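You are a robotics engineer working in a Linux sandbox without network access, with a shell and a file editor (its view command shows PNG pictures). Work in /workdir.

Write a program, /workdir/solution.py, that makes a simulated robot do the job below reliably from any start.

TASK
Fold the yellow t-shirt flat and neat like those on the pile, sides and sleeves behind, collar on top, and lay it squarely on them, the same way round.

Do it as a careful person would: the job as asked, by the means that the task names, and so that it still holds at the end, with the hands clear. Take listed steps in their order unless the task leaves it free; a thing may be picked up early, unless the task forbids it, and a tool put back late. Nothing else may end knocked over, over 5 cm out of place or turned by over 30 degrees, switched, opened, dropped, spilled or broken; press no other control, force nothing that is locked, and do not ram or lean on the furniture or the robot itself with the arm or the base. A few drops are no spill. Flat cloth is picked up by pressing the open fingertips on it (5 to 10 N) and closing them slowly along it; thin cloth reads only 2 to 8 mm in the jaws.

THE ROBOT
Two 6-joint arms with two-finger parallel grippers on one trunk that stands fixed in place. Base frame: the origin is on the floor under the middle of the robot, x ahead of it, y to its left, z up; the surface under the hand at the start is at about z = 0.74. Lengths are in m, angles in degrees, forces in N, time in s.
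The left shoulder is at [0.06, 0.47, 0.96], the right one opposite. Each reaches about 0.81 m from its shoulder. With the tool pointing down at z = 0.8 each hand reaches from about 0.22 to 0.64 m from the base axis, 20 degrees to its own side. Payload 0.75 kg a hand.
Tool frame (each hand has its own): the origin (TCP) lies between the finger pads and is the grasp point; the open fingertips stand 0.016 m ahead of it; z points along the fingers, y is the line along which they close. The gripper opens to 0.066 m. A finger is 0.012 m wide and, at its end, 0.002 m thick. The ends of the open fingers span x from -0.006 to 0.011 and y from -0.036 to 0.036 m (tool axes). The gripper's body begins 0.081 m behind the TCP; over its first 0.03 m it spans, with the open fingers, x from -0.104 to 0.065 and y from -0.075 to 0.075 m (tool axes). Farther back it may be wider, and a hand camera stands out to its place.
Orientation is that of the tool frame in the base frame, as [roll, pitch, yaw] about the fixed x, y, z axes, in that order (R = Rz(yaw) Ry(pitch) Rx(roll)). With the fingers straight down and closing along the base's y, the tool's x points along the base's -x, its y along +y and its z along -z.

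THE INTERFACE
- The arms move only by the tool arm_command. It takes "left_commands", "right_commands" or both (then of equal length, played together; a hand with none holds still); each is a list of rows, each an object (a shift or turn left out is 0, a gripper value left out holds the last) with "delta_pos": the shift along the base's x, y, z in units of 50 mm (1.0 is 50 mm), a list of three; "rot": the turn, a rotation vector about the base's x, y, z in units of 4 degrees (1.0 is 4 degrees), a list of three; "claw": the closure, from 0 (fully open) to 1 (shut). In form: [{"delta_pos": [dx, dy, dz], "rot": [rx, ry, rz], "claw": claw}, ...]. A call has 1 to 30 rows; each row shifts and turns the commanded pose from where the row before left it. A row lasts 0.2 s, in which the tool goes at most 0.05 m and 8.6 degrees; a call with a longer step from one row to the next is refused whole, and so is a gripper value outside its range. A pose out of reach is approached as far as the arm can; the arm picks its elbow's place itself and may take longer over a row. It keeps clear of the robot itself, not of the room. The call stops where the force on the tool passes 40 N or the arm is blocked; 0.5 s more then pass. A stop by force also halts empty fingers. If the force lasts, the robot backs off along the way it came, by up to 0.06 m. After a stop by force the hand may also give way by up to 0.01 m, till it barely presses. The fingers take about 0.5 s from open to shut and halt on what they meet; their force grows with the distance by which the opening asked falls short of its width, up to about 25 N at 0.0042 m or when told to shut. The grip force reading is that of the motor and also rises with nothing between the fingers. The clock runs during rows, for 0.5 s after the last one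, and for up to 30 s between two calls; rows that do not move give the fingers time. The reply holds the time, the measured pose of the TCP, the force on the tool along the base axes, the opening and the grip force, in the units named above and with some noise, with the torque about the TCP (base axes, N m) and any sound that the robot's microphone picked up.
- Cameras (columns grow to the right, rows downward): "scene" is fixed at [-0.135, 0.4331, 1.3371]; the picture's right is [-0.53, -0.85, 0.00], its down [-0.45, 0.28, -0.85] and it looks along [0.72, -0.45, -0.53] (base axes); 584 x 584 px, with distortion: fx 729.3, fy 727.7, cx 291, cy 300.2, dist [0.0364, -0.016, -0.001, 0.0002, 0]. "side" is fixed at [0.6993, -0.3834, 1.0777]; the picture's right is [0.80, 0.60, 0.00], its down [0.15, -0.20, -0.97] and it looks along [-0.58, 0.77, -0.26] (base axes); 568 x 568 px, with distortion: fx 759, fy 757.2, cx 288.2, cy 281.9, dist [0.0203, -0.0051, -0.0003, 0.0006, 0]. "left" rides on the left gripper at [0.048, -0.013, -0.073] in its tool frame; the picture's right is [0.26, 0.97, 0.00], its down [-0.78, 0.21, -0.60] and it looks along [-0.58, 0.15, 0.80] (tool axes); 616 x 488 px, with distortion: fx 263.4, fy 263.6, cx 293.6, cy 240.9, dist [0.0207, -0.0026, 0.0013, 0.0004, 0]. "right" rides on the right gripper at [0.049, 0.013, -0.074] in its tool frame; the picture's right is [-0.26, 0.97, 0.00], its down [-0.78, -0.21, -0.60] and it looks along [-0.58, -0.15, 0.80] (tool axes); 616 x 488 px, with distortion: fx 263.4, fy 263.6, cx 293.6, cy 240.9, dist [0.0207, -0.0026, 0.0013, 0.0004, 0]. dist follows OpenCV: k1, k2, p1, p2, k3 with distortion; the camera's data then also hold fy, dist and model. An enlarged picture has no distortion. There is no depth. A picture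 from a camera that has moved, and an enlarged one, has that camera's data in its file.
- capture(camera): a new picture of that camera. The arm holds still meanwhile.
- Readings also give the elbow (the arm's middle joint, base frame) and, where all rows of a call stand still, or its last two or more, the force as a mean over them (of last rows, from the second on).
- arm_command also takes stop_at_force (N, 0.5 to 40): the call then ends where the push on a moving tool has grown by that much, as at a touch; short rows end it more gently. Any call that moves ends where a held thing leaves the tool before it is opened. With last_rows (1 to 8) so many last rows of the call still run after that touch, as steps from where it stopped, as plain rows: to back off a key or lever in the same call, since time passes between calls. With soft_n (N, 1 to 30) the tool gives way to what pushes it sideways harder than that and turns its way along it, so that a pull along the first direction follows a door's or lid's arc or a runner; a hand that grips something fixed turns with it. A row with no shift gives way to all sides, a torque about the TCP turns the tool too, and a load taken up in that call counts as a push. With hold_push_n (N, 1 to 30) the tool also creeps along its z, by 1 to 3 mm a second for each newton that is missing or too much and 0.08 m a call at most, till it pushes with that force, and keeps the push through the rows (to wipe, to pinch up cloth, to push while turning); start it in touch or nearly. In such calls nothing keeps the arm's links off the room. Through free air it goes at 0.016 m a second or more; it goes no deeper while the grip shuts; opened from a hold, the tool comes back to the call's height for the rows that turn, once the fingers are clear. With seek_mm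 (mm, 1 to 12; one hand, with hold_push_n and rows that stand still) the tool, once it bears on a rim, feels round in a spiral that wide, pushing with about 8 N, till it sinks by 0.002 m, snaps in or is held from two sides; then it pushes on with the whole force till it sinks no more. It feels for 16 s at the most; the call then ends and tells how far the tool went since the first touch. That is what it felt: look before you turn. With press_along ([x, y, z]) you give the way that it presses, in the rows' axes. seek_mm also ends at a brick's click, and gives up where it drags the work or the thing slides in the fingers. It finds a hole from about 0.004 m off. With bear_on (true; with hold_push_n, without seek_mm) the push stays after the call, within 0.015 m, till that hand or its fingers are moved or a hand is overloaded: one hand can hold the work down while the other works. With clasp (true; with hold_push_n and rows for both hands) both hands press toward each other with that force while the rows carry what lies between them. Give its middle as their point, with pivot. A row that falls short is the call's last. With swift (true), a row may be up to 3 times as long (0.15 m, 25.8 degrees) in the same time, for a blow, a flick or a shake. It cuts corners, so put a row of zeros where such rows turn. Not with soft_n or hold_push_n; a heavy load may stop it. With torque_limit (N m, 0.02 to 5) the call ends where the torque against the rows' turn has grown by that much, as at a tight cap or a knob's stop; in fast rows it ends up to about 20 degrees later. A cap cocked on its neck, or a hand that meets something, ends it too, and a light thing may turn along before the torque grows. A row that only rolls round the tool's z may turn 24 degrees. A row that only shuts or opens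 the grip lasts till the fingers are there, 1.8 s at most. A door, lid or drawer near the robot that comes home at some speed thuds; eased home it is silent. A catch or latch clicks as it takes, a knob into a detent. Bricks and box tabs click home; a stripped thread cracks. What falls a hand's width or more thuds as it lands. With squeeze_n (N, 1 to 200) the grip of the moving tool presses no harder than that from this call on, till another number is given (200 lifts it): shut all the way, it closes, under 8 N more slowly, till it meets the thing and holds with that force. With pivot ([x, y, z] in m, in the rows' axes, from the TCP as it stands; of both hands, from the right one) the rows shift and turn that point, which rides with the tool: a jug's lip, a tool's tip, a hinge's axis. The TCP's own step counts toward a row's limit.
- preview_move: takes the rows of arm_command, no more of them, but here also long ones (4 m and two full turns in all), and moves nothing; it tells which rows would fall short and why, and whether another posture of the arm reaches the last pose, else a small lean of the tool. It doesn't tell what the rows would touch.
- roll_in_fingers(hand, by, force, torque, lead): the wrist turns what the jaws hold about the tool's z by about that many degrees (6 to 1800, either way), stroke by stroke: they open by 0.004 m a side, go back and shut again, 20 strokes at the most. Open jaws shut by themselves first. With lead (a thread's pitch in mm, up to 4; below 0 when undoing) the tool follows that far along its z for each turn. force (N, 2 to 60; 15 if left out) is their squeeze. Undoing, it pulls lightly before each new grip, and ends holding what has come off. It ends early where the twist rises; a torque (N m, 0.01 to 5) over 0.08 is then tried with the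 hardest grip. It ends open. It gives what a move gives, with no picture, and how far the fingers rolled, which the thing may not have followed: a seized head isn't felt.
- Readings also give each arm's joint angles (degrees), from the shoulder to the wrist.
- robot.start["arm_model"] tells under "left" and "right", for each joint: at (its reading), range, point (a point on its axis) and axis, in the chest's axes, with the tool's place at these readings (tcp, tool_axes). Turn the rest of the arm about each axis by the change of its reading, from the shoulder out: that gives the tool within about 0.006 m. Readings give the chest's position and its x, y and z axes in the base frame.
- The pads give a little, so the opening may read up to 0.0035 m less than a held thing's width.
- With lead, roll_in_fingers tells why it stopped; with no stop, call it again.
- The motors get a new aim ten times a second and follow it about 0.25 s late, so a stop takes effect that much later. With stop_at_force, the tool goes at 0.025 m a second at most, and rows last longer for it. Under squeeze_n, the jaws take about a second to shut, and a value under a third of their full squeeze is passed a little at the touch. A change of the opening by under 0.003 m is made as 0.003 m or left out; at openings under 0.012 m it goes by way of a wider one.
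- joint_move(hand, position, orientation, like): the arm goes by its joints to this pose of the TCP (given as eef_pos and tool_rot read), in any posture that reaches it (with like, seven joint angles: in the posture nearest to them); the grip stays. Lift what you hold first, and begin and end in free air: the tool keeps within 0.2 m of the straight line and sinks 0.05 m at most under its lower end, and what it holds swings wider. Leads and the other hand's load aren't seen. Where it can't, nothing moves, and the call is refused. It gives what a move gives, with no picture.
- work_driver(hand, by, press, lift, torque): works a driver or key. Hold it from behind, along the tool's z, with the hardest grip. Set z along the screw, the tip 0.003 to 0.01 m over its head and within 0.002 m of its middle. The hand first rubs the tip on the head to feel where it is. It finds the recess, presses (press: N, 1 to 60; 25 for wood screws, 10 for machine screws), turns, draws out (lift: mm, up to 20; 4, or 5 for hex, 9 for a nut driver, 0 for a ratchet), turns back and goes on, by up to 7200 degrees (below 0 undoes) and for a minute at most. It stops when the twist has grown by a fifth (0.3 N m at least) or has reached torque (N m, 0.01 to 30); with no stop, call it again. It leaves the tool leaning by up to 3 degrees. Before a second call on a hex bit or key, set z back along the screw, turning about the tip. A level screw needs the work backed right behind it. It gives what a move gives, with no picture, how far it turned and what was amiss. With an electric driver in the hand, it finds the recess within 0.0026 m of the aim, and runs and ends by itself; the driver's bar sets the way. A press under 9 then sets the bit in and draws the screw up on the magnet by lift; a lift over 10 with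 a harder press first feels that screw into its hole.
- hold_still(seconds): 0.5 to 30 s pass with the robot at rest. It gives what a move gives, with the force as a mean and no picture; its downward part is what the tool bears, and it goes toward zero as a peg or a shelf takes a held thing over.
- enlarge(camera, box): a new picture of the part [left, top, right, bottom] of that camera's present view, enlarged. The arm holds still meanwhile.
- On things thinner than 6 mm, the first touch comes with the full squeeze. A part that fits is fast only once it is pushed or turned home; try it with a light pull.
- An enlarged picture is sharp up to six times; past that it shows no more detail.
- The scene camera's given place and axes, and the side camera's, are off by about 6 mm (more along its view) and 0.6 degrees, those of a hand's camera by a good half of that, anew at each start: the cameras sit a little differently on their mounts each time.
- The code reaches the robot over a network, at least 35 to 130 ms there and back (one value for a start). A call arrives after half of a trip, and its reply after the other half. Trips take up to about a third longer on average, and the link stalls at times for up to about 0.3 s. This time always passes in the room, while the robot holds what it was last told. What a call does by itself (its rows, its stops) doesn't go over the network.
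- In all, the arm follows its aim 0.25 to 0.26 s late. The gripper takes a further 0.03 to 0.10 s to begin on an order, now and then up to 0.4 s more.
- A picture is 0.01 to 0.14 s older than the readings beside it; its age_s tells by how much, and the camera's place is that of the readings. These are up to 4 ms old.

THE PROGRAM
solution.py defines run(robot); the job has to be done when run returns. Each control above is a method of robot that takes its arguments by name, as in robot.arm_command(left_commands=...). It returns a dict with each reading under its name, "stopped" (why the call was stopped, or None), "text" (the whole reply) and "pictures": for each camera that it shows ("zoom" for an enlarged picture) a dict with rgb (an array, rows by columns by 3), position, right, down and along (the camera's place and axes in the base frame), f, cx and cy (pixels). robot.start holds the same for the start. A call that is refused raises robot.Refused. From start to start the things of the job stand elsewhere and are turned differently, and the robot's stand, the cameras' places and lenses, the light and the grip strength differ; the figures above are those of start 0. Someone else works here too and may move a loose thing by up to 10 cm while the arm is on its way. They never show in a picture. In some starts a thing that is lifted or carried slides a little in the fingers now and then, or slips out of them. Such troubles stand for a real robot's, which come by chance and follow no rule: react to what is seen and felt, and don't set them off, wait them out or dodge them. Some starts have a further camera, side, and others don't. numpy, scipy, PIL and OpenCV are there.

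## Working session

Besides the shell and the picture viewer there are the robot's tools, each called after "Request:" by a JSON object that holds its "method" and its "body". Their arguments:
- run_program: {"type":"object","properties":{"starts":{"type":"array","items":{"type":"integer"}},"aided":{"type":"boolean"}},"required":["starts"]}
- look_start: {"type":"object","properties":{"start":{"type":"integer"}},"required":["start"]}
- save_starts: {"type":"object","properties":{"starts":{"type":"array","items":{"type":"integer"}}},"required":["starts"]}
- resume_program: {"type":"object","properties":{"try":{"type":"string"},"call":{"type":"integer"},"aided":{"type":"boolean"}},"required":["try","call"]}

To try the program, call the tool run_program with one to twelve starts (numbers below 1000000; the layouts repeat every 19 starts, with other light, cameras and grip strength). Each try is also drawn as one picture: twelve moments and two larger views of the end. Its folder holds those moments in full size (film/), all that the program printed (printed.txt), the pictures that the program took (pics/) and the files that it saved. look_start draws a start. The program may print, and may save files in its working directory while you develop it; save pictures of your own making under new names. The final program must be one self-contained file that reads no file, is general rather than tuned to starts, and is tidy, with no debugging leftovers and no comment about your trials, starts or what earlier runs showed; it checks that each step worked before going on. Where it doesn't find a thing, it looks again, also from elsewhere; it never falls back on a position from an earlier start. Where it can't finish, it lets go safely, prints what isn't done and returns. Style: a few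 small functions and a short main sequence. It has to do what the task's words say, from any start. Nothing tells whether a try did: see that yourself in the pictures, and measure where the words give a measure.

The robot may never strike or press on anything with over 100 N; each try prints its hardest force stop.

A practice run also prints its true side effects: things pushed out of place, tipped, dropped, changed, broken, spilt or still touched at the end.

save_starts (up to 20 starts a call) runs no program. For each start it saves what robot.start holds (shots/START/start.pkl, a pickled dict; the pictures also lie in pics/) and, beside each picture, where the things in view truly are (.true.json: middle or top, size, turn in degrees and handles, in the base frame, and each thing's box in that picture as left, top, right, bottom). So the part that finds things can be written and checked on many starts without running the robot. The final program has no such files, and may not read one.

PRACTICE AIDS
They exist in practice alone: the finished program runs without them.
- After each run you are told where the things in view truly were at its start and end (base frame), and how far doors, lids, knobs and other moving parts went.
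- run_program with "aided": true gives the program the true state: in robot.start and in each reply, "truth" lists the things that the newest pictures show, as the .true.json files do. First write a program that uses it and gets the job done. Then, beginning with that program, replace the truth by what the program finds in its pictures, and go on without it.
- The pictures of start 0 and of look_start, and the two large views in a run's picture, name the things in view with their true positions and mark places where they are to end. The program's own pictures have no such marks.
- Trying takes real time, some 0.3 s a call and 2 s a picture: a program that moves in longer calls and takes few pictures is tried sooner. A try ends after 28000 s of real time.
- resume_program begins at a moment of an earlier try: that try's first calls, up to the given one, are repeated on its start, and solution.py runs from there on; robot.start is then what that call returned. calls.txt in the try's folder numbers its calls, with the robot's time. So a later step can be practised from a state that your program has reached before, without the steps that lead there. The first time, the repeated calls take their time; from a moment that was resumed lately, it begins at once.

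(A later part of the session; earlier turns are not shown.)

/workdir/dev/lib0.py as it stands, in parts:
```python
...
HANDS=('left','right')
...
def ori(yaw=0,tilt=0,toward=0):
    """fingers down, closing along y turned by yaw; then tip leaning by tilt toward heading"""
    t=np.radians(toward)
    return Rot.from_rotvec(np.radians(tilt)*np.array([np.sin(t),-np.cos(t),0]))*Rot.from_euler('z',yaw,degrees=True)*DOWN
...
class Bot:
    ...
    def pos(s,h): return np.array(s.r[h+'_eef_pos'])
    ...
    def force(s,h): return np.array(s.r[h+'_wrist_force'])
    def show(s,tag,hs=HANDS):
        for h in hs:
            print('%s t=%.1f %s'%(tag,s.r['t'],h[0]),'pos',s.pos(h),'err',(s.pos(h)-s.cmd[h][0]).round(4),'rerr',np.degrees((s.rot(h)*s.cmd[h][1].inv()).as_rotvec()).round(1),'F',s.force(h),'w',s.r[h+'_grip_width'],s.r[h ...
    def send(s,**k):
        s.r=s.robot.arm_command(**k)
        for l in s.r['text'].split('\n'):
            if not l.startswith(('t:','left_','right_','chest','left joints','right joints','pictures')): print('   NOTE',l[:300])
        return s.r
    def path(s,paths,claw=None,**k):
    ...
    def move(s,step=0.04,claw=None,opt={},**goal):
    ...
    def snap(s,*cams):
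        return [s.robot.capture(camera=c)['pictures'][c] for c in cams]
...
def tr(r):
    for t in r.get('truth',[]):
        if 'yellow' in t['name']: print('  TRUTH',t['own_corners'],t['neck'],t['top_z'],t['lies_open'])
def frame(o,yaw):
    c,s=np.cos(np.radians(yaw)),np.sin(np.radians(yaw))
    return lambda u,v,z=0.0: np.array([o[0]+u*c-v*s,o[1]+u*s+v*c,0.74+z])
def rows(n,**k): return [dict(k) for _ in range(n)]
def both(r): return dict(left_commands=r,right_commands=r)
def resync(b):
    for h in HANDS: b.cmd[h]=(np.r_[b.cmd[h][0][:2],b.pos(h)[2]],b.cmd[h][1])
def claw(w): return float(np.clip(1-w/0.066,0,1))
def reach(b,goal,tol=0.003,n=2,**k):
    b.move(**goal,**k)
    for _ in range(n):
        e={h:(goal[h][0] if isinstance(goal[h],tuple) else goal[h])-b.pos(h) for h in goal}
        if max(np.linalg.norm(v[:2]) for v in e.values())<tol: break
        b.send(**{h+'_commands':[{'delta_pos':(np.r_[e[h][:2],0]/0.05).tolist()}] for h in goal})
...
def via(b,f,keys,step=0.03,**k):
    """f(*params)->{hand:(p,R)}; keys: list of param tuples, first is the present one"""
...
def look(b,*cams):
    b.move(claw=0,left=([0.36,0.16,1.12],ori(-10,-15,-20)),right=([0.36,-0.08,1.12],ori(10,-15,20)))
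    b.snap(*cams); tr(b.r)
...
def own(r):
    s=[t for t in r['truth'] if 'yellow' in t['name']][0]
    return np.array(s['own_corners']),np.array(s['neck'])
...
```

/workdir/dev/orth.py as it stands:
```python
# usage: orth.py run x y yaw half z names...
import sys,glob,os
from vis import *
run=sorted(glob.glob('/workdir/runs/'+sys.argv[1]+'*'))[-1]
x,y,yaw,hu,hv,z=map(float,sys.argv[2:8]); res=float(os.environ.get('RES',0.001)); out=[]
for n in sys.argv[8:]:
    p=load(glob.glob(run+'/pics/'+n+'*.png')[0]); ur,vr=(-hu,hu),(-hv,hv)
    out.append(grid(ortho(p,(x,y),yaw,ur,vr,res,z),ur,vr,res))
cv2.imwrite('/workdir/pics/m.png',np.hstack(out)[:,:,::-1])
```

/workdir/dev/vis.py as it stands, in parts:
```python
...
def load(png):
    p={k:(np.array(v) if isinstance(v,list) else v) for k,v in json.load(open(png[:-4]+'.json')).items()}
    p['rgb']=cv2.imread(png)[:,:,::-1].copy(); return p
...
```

```bash
cd /workdir/dev; head -22 ../runs/011_start7/printed.txt; python3 mont.py last 4 480 scene,side; ls ../runs/011_start7/pics/*.png
```

```text
hang t=29.7 l pos [0.2637 0.2792 1.1153] err [ 0.0034 -0.0015 -0.0047] rerr [ 0.7  0.5 -0.5] F [ 3.2 -3.6  1.1] w 0.0032 33.2 
hang t=29.7 r pos [ 0.2098 -0.0967  1.1052] err [ 0.0031  0.0038 -0.0148] rerr [-1.7  0.8 -0.3] F [ 0.8  1.4 -3.4] w 0.0034 14.1 
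  TRUTH [[0.195, -0.119, 1.058], [0.218, -0.135, 0.876], [0.265, 0.202, 0.774], [0.244, 0.228, 0.967]] [0.265, 0.303, 1.02] 1.125 0.11
half t=33.2 l pos [0.452  0.2516 0.9306] err [-0.0063 -0.0013  0.0006] rerr [ 0.7  1.  -0.6] F [-4.6  1.7 -0.2] w 0.0032 32.7 
half t=33.2 r pos [ 0.4021 -0.1303  0.9386] err [-0.0027 -0.0019  0.0086] rerr [-0.8  1.  -0.3] F [-4.3 -3.9 -1.3] w 0.0034 14.2 
  TRUTH [[0.39, -0.149, 0.869], [0.346, -0.151, 0.742], [0.288, 0.191, 0.744], [0.44, 0.198, 0.78]] [0.465, 0.272, 0.834] 0.936 0.29
down t=35.8 l pos [0.6111 0.229  0.7653] err [-0.0057 -0.0016 -0.0027] rerr [ 0.8  1.5 -0.4] F [-7.9  2.   1.2] w 0.0032 32.6 
down t=35.8 r pos [ 0.557  -0.1534  0.7741] err [-0.0062 -0.0028  0.0061] rerr [-0.8  1.5 -0.2] F [-8.3 -4.6  1.1] w 0.0034 14.2 
  TRUTH [[0.499, -0.162, 0.757], [0.347, -0.151, 0.742], [0.29, 0.192, 0.744], [0.469, 0.199, 0.749]] [0.544, 0.259, 0.742] 0.77 0.73
free t=38.7 l pos [0.5838 0.2382 0.8406] err [-0.0033  0.0034 -0.0194] rerr [ 1.2  2.3 -0.1] F [ 4.9 -1.9 -3. ] w 0.0253 0.1 
free t=38.7 r pos [ 0.5296 -0.1486  0.8476] err [-0.0039 -0.0021 -0.0124] rerr [-1.3  1.8 -0.2] F [ 6.6  4.1 -2.5] w 0.0254 0.1 
  TRUTH [[0.5, -0.161, 0.757], [0.347, -0.152, 0.742], [0.29, 0.192, 0.744], [0.468, 0.198, 0.748]] [0.545, 0.256, 0.742] 0.766 0.74
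MARK 42.3
hem s -0.213913905319869 sleeve s -0.318234731968401
{'left': np.float64(0.12823473196840107), 'right': np.float64(0.03191390531986901)}
over t=47.8 l pos [0.2995 0.1804 0.7682] err [-0.0007  0.002   0.0042] rerr [ 0.5  0.3 -0.2] F [-0.6  0.   2.4] w 0.0398 0.2 
over t=47.8 r pos [ 0.3519 -0.134   0.7743] err [-0.0018 -0.0012  0.0103] rerr [-0.5  0.3 -0.5] F [-1.9 -3.7  1.5] w 0.0403 0.1 
push t=49.8 l pos [0.3    0.179  0.7574] err [-0.0002  0.0006 -0.0066] rerr [0.2 0.1 0. ] F [-2.5  4.3 15.1] w 0.0394 0.1 
push t=49.8 r pos [ 0.3531 -0.1329  0.7586] err [-0.0006 -0.0001 -0.0054] rerr [-0.2 -0.1 -0.7] F [-3.1 -4.1 11. ] w 0.0402 0.0 
pinch t=55.7 l pos [0.3015 0.1787 0.7574] err [ 0.0013  0.0003 -0.0066] rerr [ 0.1 -0.1  0.1] F [0.1 1.4 8.6] w 0.0034 9.7 
pinch t=55.7 r pos [ 0.3556 -0.1332  0.7587] err [ 0.0019 -0.0004 -0.0053] rerr [-0.1 -0.4 -0.5] F [-1.  -1.4  6.8] w 0.0026 32.5 
top t=58.7 l pos [0.4197 0.1626 0.8683] err [-0.0045  0.0016 -0.0003] rerr [ 0.6  0.6 -0.2] F [-4.3  3.5  0.3] w 0.0032 10.5 
/workdir/runs/011_start7 13 (1920, 1920, 3)
../runs/011_start7/pics/026_side.png
../runs/011_start7/pics/029_side.png
../runs/011_start7/pics/030_scene.png
../runs/011_start7/pics/032_side.png
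../runs/011_start7/pics/033_scene.png
../runs/011_start7/pics/038_scene.png
../runs/011_start7/pics/039_side.png
../runs/011_start7/pics/040_left.png
../runs/011_start7/pics/041_right.png
../runs/011_start7/pics/047_left.png
../runs/011_start7/pics/048_right.png
../runs/011_start7/pics/052_side.png
../runs/011_start7/pics/053_scene.png
../runs/011_start7/pics/055_side.png
../runs/011_start7/pics/056_scene.png
../runs/011_start7/pics/061_scene.png
../runs/011_start7/pics/062_side.png
../runs/011_start7/pics/063_left.png
../runs/011_start7/pics/064_right.png
```

View /workdir/pics/m.png

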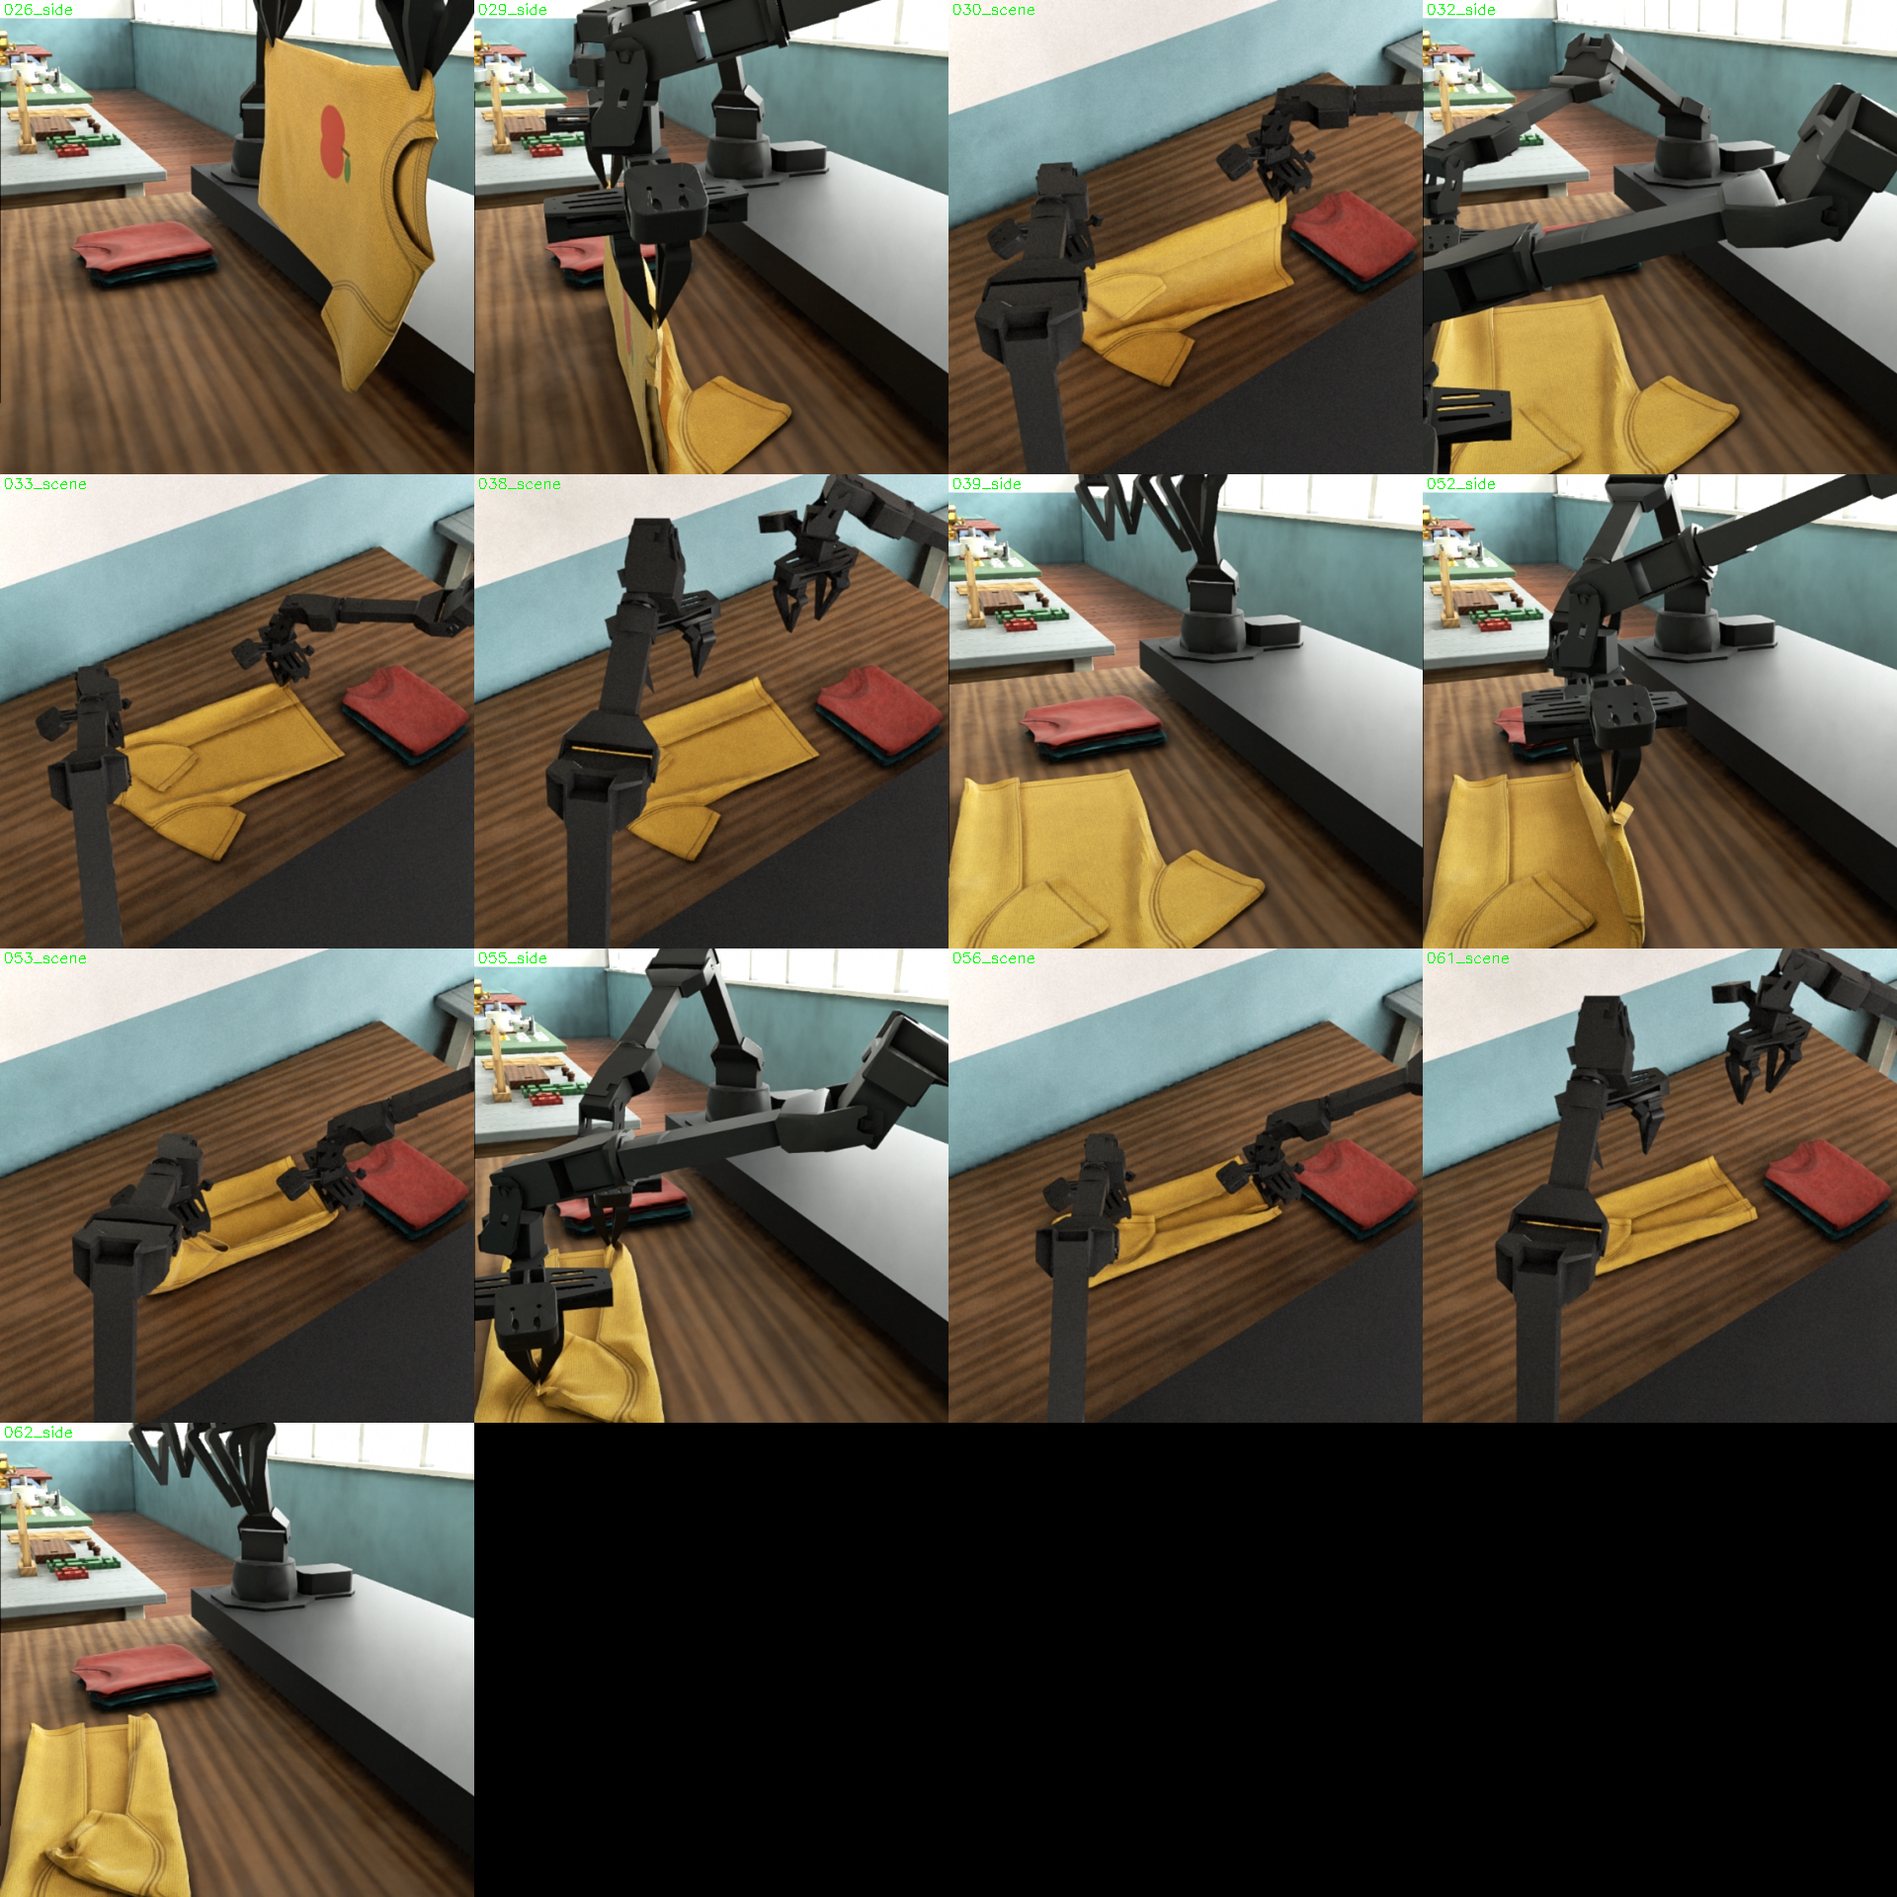

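```bash
cd /workdir/dev; RES=0.0007 python3 orth.py 011 0.47 0.05 82 0.27 0.2 0.748 040 041 063 064
```

```text
(no output)
```

View /workdir/pics/m.png

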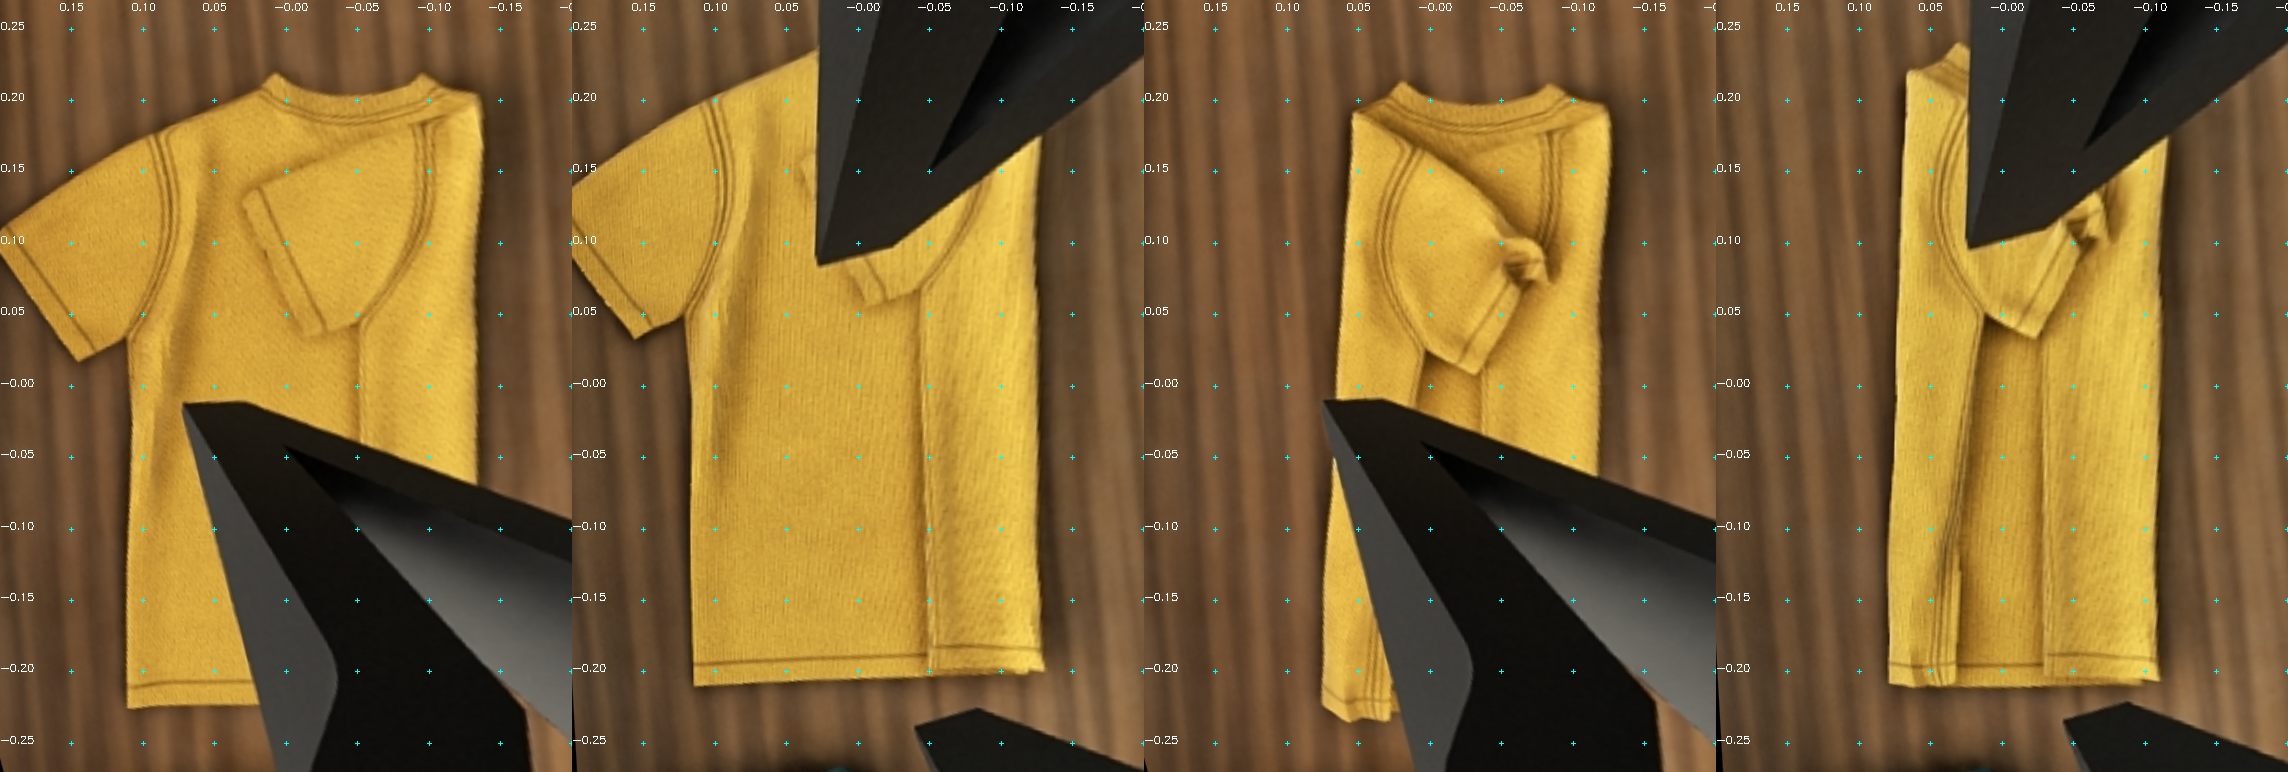

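```bash
cd /workdir/dev; tail -42 ../runs/011_start7/calls.txt | tr '\n' ';'; python3 - <<'EOF'
import json,glob
for s in range(19):
    got={}
    for f in glob.glob(f'/workdir/shots/{s}/pics/*.true.json'):
        for t in json.load(open(f))['things']: got[t['name']]=t
    r=got.get('folded red t-shirt')
    print(s, r and (r['centre'],(r['yaw']+90+180)%360-180), [k for k in got if 't-shirt' not in k])
EOF
cat > e8.py <<'EOF'
def run(robot):
    t0=time.time()
    b=Bot(robot); tr(b.r)
    c0,y0=np.array([0.502,0.042]),82.
    c1,y1=np.array([0.49,0.02]),180.
    def F(s):
        c=c0+(c1-c0)*s+np.array([0,0.05])*np.sin(np.pi*s); y=y0+(y1-y0)*s
        return frame(c,y),y
    H={'left':0.15,'right':-0.04}
    def g(s,z):
        P,y=F(s)
        return {'left':(P(H['left'],0,z),ori(y-180)),'right':(P(H['right'],0,z),ori(y-90))}
    G=g(0,0.09); b.move(claw=claw(0.05),**G); b.show('above')
    reach(b,g(0,0.035)); 
    b.send(**both(rows(7)),hold_push_n=3); b.show('push'); resync(b)
    z0={h:b.cmd[h][0][2]-0.74 for h in HANDS}
    b.path({h:[g(s,z0[h])[h] for s in np.linspace(0,1,25)[1:]] for h in HANDS},hold_push_n=3); b.show('dragged')
    b.snap('scene'); tr(b.r); resync(b)
    b.move(**{h:b.cmd[h][0]+[0,0,0.08] for h in HANDS})
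    b.move(left=([0.36,0.16,1.0],ori(0)),right=([0.42,-0.1,1.0],ori(0)))
    look(b,'scene','side','left','right'); print('MARK',b.r['t'])
    print('wall',time.time()-t0)
EOF
cat lib0.py e8.py > ../solution.py
```

```text
10 12.2 s capture;11 15.1 s arm_command;12 15.9 s arm_command;13 16.7 s arm_command;14 18.7 s arm_command;15 25.9 s arm_command;16 29.7 s arm_command;17 30.5 s arm_command;18 30.6 s capture;19 33.2 s arm_command;20 33.3 s capture;21 33.4 s capture;22 35.8 s arm_command;23 36.0 s capture;24 36.1 s capture;25 37.1 s arm_command;26 38.7 s arm_command;27 42.3 s arm_command;28 42.4 s capture;29 42.5 s capture;30 42.6 s capture;31 42.8 s capture;32 46.2 s arm_command;33 47.0 s arm_command;34 47.8 s arm_command;35 49.8 s arm_command;36 49.9 s capture;37 50.0 s capture;38 55.7 s arm_command;39 58.7 s arm_command;40 58.8 s capture;41 58.9 s capture;42 61.9 s arm_command;43 62.0 s capture;44 62.1 s capture;45 67.8 s arm_command;46 69.0 s arm_command;47 72.4 s arm_command;48 72.5 s capture;49 72.6 s capture;50 72.7 s capture;51 72.8 s capture;0 None []
1 ([0.488, -0.464, 0.771], -5.0) []
2 ([0.335, -0.563, 0.771], 6.0) []
3 ([0.419, -0.474, 0.771], -18.0) []
4 None []
5 None []
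6 None []
7 ([0.358, -0.32, 0.771], 5.0) []
8 ([0.384, -0.378, 0.771], 32.0) []
9 ([0.435, -0.484, 0.771], 6.0) []
10 ([0.33, -0.399, 0.771], 4.0) []
11 ([0.43, -0.306, 0.771], 18.0) []
12 ([0.433, -0.473, 0.771], 24.0) []
13 ([0.425, -0.459, 0.771], -9.0) []
14 ([0.423, -0.443, 0.771], -24.0) []
15 ([0.5, -0.512, 0.771], -7.0) []
16 ([0.445, -0.492, 0.771], 11.0) []
17 ([0.502, -0.394, 0.771], 14.0) []
18 None []
```

Request:
{"method": "resume_program", "body": {"try": "011_start7", "call": 64, "aided": true}}

```text
refused: call: 1 to 51 in that try
```

Request:
{"method": "resume_program", "body": {"try": "011_start7", "call": 51, "aided": true}}

```text
start 7: the program ran to its end; ended at 93 s after 14 calls; force stops 0; side effects: none; picture: runs/012_start7/film.png
truly, at the start (base frame, m): yellow t-shirt middle [0.467, 0.076, 0.742], its own corners (two of the hem, then the upper outer ends) [[0.277, 0.289, 0.742], [0.205, -0.036, 0.742], [0.524, -0.196, 0.743], [0.634, 0.297, 0.743]], the middle of its top edge [0.665, 0.031, 0.742], 100% lying open; folded red t-shirt middle [0.358, -0.32, 0.771], turned -85.0 degrees; folded teal t-shirt middle [0.358, -0.315, 0.75], turned -88.0 degrees
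truly, at the end (base frame, m): yellow t-shirt middle [0.472, 0.023, 0.748], its own corners (two of the hem, then the upper outer ends) [[0.679, 0.003, 0.758], [0.666, -0.072, 0.758], [0.389, 0.068, 0.764], [0.354, -0.036, 0.745]], the middle of its top edge [0.285, 0.03, 0.742], 49% lying open; folded red t-shirt middle [0.358, -0.32, 0.771], turned -85.0 degrees; folded teal t-shirt middle [0.358, -0.315, 0.75], turned -88.0 degrees
  TRUTH [[0.479, -0.164, 0.758], [0.407, -0.159, 0.758], [0.55, 0.135, 0.765], [0.455, 0.194, 0.745]] [0.532, 0.252, 0.742] 0.766 0.53
above t=76.3 l pos [0.5138 0.1975 0.8399] err [-0.0091  0.007   0.0099] rerr [-0.5  2.9 -0.3] F [-6.5  3.4  0.2] w 0.0499 0.1 
above t=76.3 r pos [ 0.4921 -0.0002  0.8257] err [-0.0043 -0.0026 -0.0043] rerr [-0.3  0.4  0.1] F [-2.8 -3.   0.9] w 0.0504 0.0 
push t=80.9 l pos [0.5234 0.1895 0.7706] err [ 0.0005 -0.001  -0.0044] rerr [-0.7  2.5 -0.4] F [-3.2  2.4  1.6] w 0.0499 0.1 
push t=80.9 r pos [0.5    0.0067 0.7675] err [ 0.0036  0.0043 -0.0075] rerr [ 0.2 -0.2  0.2] F [-8.  -7.4  4.8] w 0.0504 0.0 
dragged t=86.6 l pos [0.3455 0.0215 0.7604] err [ 0.0055  0.0015 -0.0102] rerr [-0.7 -1.4 -0. ] F [-3.6  6.5  4.8] w 0.0499 0.1 
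dragged t=86.6 r pos [0.5281 0.0395 0.7701] err [-0.0019  0.0195  0.0026] rerr [1.4 0.9 0.9] F [-1.9  1.2  7.4] w 0.0491 0.0 
  TRUTH [[0.677, 0.002, 0.757], [0.661, -0.072, 0.758], [0.389, 0.066, 0.765], [0.356, -0.037, 0.746]] [0.286, 0.027, 0.742] 0.774 0.48
  TRUTH [[0.679, 0.003, 0.758], [0.666, -0.072, 0.758], [0.389, 0.068, 0.764], [0.354, -0.036, 0.745]] [0.285, 0.03, 0.742] 0.773 0.49
MARK 92.6
wall 154.2395453453064
```

```bash
cd /workdir/dev; ls ../runs/012_start7/pics/*.png | tail -5; tail -3 ../runs/012_start7/calls.txt; python3 mont.py last 3 600 scene,side,left,right 52
```

```text
../runs/012_start7/pics/076_scene.png
../runs/012_start7/pics/081_scene.png
../runs/012_start7/pics/082_side.png
../runs/012_start7/pics/083_left.png
../runs/012_start7/pics/084_right.png
63 92.8 s capture
64 93.0 s capture
65 93.1 s capture
/workdir/runs/012_start7 6 (1200, 1800, 3)
```

View /workdir/pics/m.png

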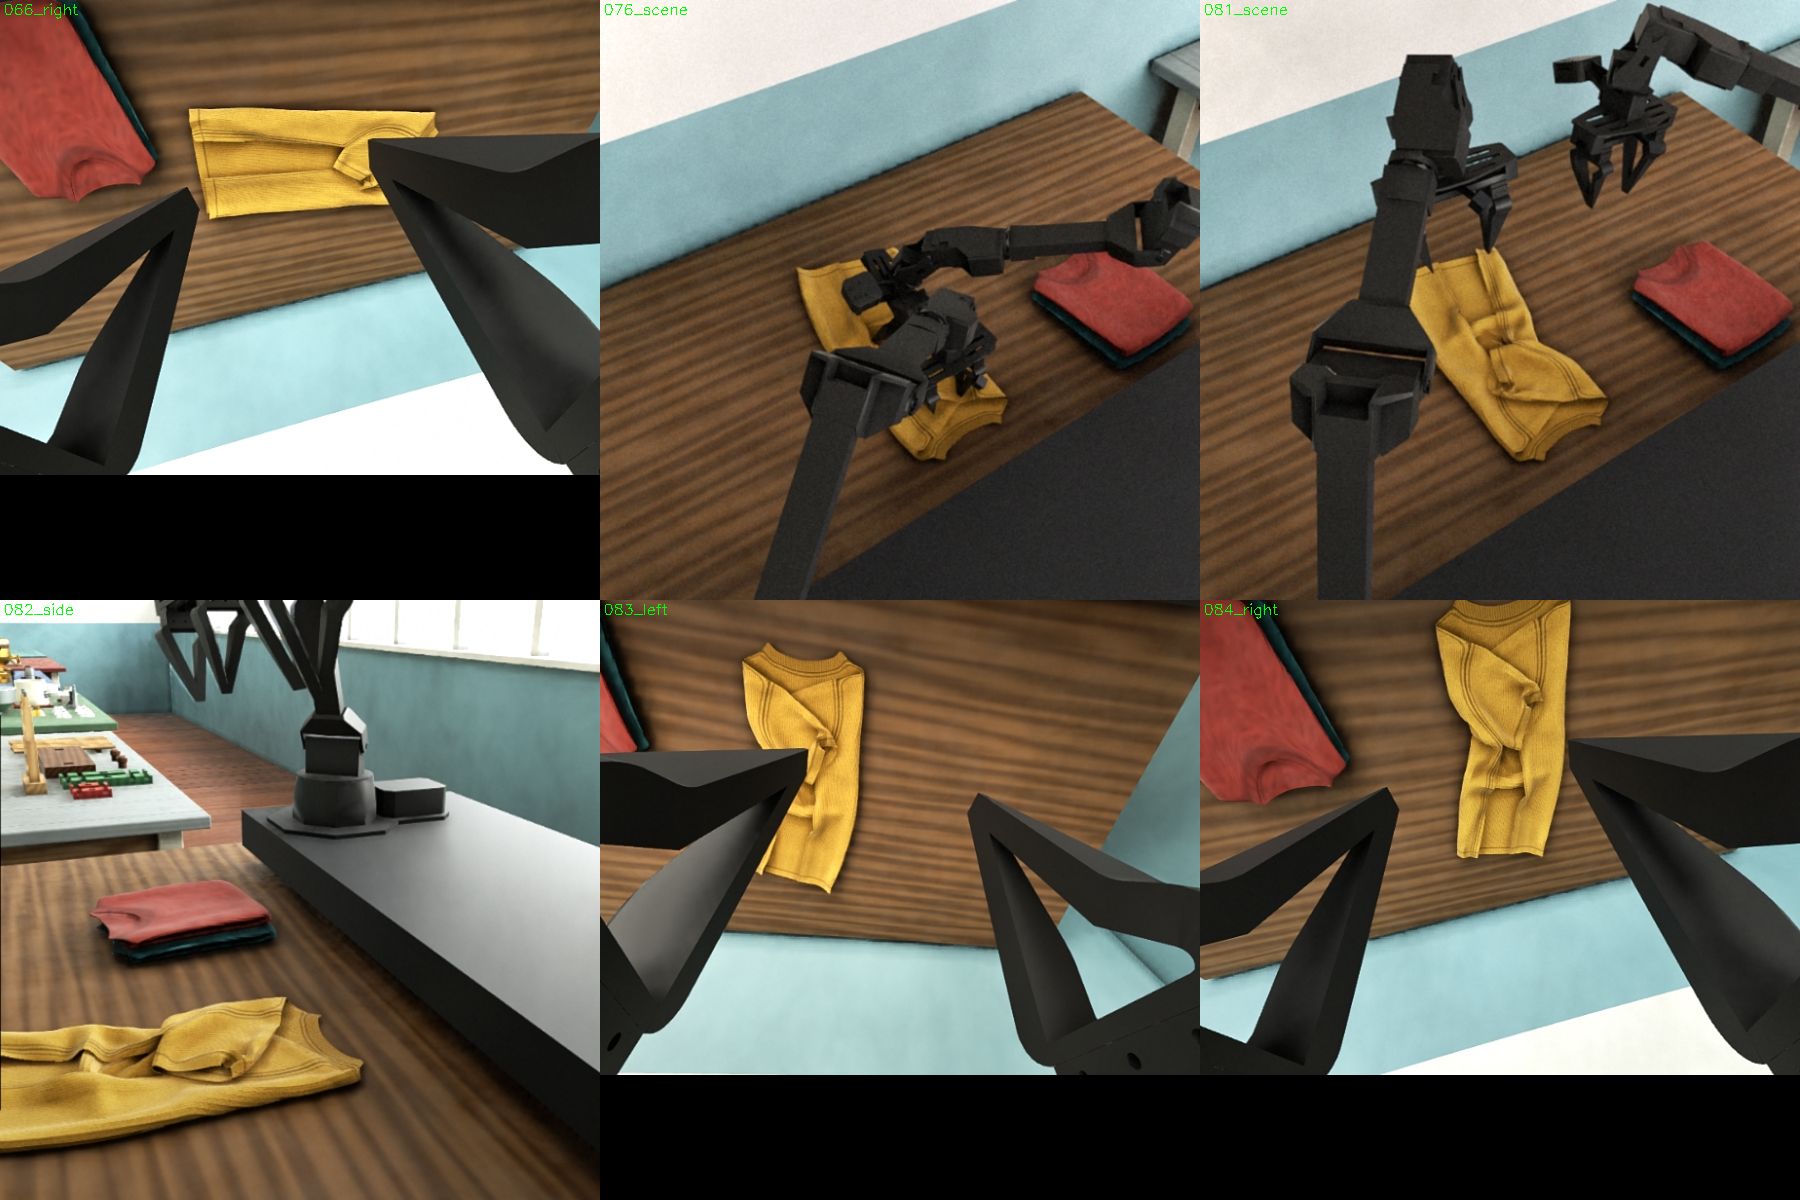

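```bash
cd /workdir/dev; cat >> lib0.py <<'EOF'
DN=[0,0,-1]
def touch(b,hs,push,n=4):
    z={h:b.pos(h)[2] for h in hs}
    for i in range(4):
        b.send(**{h+'_commands':rows(n) for h in hs},hold_push_n=push,press_along=DN); b.show('touch',hs)
        if all(z[h]-b.pos(h)[2]<0.0015 and b.force(h)[2]>push for h in hs): break
        z={h:b.pos(h)[2] for h in hs}; n=2
    for h in hs: b.cmd[h]=(np.r_[b.cmd[h][0][:2],b.pos(h)[2]],b.cmd[h][1])
EOF
cat > e9.py <<'EOF'
def run(robot):
    t0=time.time()
    b=Bot(robot); tr(b.r)
    c0,y0=np.array([0.502,0.042]),82.
    c1,y1=np.array([0.48,-0.04]),182.
    def F(s):
        c=c0+(c1-c0)*s*s; y=y0+(y1-y0)*s
        return frame(c,y),y
    def g(s,z):
        P,y=F(s); k=0.002*min(1,4*s)
        return {'left':(P(0.165+k,0,z),ori(y-180)),'right':(P(-0.12-k,0,z),ori(y-90))}
    G=g(0,0.07); b.move(claw=0.85,step=0.05,**G); b.show('above')
    reach(b,g(0,0.018)); b.show('low')
    touch(b,HANDS,3)
    z0={h:b.cmd[h][0][2]-0.74 for h in HANDS}
    b.path({h:[g(s,z0[h])[h] for s in np.linspace(0,1,25)[1:]] for h in HANDS},hold_push_n=3,press_along=DN); b.show('dragged')
    tr(b.r); resync(b)
    b.move(**{h:b.cmd[h][0]+[0,0,0.09] for h in HANDS}); b.show('up')
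    oc,neck=own(b.r); hem=(oc[0]+oc[1])/2; psi=2.
    O=np.array([neck[0],neck[1]]); F=frame(O,psi)
    def f(a,h,span=0.15):
        return {'left':(F(a,span/2,h),ori(psi-90,15,psi-90)),'right':(F(a,-span/2,h),ori(psi+90,15,psi+90))}
    G=f(0.01,0.12)
    b.move(left=(G['left'][0]+[0,0.08,0],G['left'][1]),right=(G['right'][0]+[0.1,-0.08,0],G['right'][1]),claw=claw(0.045))
    b.snap('side','scene'); tr(b.r)
    b.move(**f(0.01,0.08)); b.snap('left','right')
    reach(b,f(0.01,0.018)); b.show('low'); touch(b,HANDS,5); b.snap('left','right')
    b.send(**both(rows(1,claw=1)),hold_push_n=5,press_along=DN); b.show('pinch'); resync(b)
    via(b,f,[(0.01,0.02),(0.02,0.13)],step=0.03); b.snap('side')
    via(b,f,[(0.02,0.13),(0.0,0.27)],step=0.03); b.show('top'); b.snap('side','scene','left','right'); tr(b.r)
    oc,neck=own(b.r); E=((oc[0]+oc[1])/2)[0]-O[0]+0.005; print('E',E)
    via(b,f,[(0.0,0.27),(E-0.19,0.215),(E-0.08,0.15)],step=0.03); b.show('mid'); b.snap('side','scene'); tr(b.r)
    via(b,f,[(E-0.08,0.15),(E-0.02,0.08),(E,0.04)],step=0.025); b.show('end'); b.snap('side','scene'); tr(b.r)
    b.send(**both(rows(1,claw=claw(0.025)))); b.show('open')
    via(b,f,[(E,0.04,0.15),(E+0.02,0.08,0.15),(E,0.15,0.26)])
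    look(b,'scene','side','left','right'); print('MARK',b.r['t'],b.r['truth'])
    print('wall',time.time()-t0)
EOF
cat lib0.py e9.py > ../solution.py
```

```text
(no output)
```

Request:
{"method": "resume_program", "body": {"try": "011_start7", "call": 51, "aided": true}}

```text
start 7: the program ran to its end; ended at 119 s after 42 calls; force stops 0; side effects: none; picture: runs/013_start7/film.png
truly, at the start (base frame, m): yellow t-shirt middle [0.467, 0.076, 0.742], its own corners (two of the hem, then the upper outer ends) [[0.277, 0.289, 0.742], [0.205, -0.036, 0.742], [0.524, -0.196, 0.743], [0.634, 0.297, 0.743]], the middle of its top edge [0.665, 0.031, 0.742], 100% lying open; folded red t-shirt middle [0.358, -0.32, 0.771], turned -85.0 degrees; folded teal t-shirt middle [0.358, -0.315, 0.75], turned -88.0 degrees
truly, at the end (base frame, m): yellow t-shirt middle [0.433, -0.043, 0.753], its own corners (two of the hem, then the upper outer ends) [[0.506, -0.038, 0.747], [0.513, -0.1, 0.75], [0.462, -0.018, 0.749], [0.487, -0.089, 0.755]], the middle of its top edge [0.545, -0.028, 0.742], 28% lying open; folded red t-shirt middle [0.358, -0.32, 0.771], turned -85.0 degrees; folded teal t-shirt middle [0.358, -0.315, 0.75], turned -88.0 degrees
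 err [ 0.004   0.0057 -0.0007] rerr [-0.4  0.6 -1.3] F [-1.6 19.9  6.6] w 0.0035 32.9 
pinch t=100.3 r pos [ 0.2892 -0.1193  0.762 ] err [ 0.0036 -0.0077 -0.0009] rerr [ 0.1  1.1 -4.8] F [  4.9 -20.2  10. ] w 0.0037 33.3 
top t=103.4 l pos [0.2774 0.0448 1.0011] err [ 0.007   0.0068 -0.0089] rerr [ 0.8  1.  -1.4] F [-2.3 23.  -4.2] w 0.0034 32.5 
top t=103.4 r pos [ 0.2795 -0.121   1.0026] err [ 0.0039 -0.009  -0.0074] rerr [-1.   1.5 -5.4] F [  2.  -23.7  -2. ] w 0.0037 32.7 
  TRUTH [[0.508, -0.033, 0.757], [0.514, -0.104, 0.759], [0.308, -0.009, 0.922], [0.294, -0.099, 0.95]] [0.268, -0.033, 0.995] 1.006 0.31
E 0.243
mid t=106.1 l pos [0.4252 0.0483 0.8853] err [-0.0081  0.0047 -0.0047] rerr [ 0.1  1.3 -1.5] F [-8.1 14.9 -1.2] w 0.0034 32.7 
mid t=106.1 r pos [ 0.4289 -0.1166  0.8877] err [-0.0096 -0.0103 -0.0023] rerr [-0.5  1.7 -4.4] F [ -3.1 -13.6   0.5] w 0.0037 32.7 
  TRUTH [[0.506, -0.033, 0.758], [0.512, -0.104, 0.759], [0.448, -0.008, 0.797], [0.437, -0.093, 0.833]] [0.415, -0.029, 0.879] 0.89 0.26
end t=108.1 l pos [0.4992 0.0503 0.7752] err [-0.014   0.0039 -0.0048] rerr [ 0.   2.2 -1.6] F [-8.  10.8  1.9] w 0.0035 33.0 
end t=108.1 r pos [ 0.5013 -0.1109  0.7774] err [-0.0172 -0.0074 -0.0026] rerr [-0.3  1.9 -3.1] F [ -3.8 -10.1   5.5] w 0.0037 32.8 
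  TRUTH [[0.505, -0.038, 0.748], [0.514, -0.098, 0.747], [0.461, -0.017, 0.748], [0.487, -0.088, 0.749]] [0.489, -0.028, 0.774] 0.783 0.24
open t=114.0 l pos [0.5006 0.0495 0.7748] err [-0.0126  0.0031 -0.0052] rerr [-0.2  2.  -1.6] F [-7.5  9.5 -0.4] w 0.0254 0.1 
open t=114.0 r pos [ 0.503  -0.1102  0.7768] err [-0.0155 -0.0067 -0.0032] rerr [ 0.1  1.6 -3. ] F [-1.1 -7.4  2. ] w 0.0246 0.1 
  TRUTH [[0.506, -0.038, 0.747], [0.513, -0.1, 0.75], [0.462, -0.018, 0.749], [0.487, -0.089, 0.755]] [0.545, -0.028, 0.742] 0.78 0.28
MARK 118.8 [{'name': 'yellow t-shirt', 'centre': [0.433, -0.043, 0.753], 'corners': [[0.344, -0.145, 0.749], [0.549, -0.104, 0.765], [0.536, 0.055, 0.741], [0.333, 0.04, 0.746]], 'top_z': 0.78, 'own_corners': [[0.506, -0.038, 0.747], [0.513, -0.1, 0.75], [0.462, -0.018, 0.749], [0.487, -0.089, 0.755]], 'lies_open': 0.28, 'neck': [0.545, -0.028, 0.742]}, {'name': 'folded red t-shirt', 'centre': [0.358, -0.32, 0.771], 'size': [0.189, 0.229, 0.021], 'yaw': -85.0, 'tilt': 0, 'foot_top_z': [0.761, 0.782]}, {'name': 'folded teal t-shirt', 'centre': [0.358, -0.315, 0.75], 'size': [0.189, 0.229, 0.021], 'yaw': -88.0, 'tilt': 0, 'foot_top_z': [0.738, 0.762]}]
wall 224.63390231132507
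```

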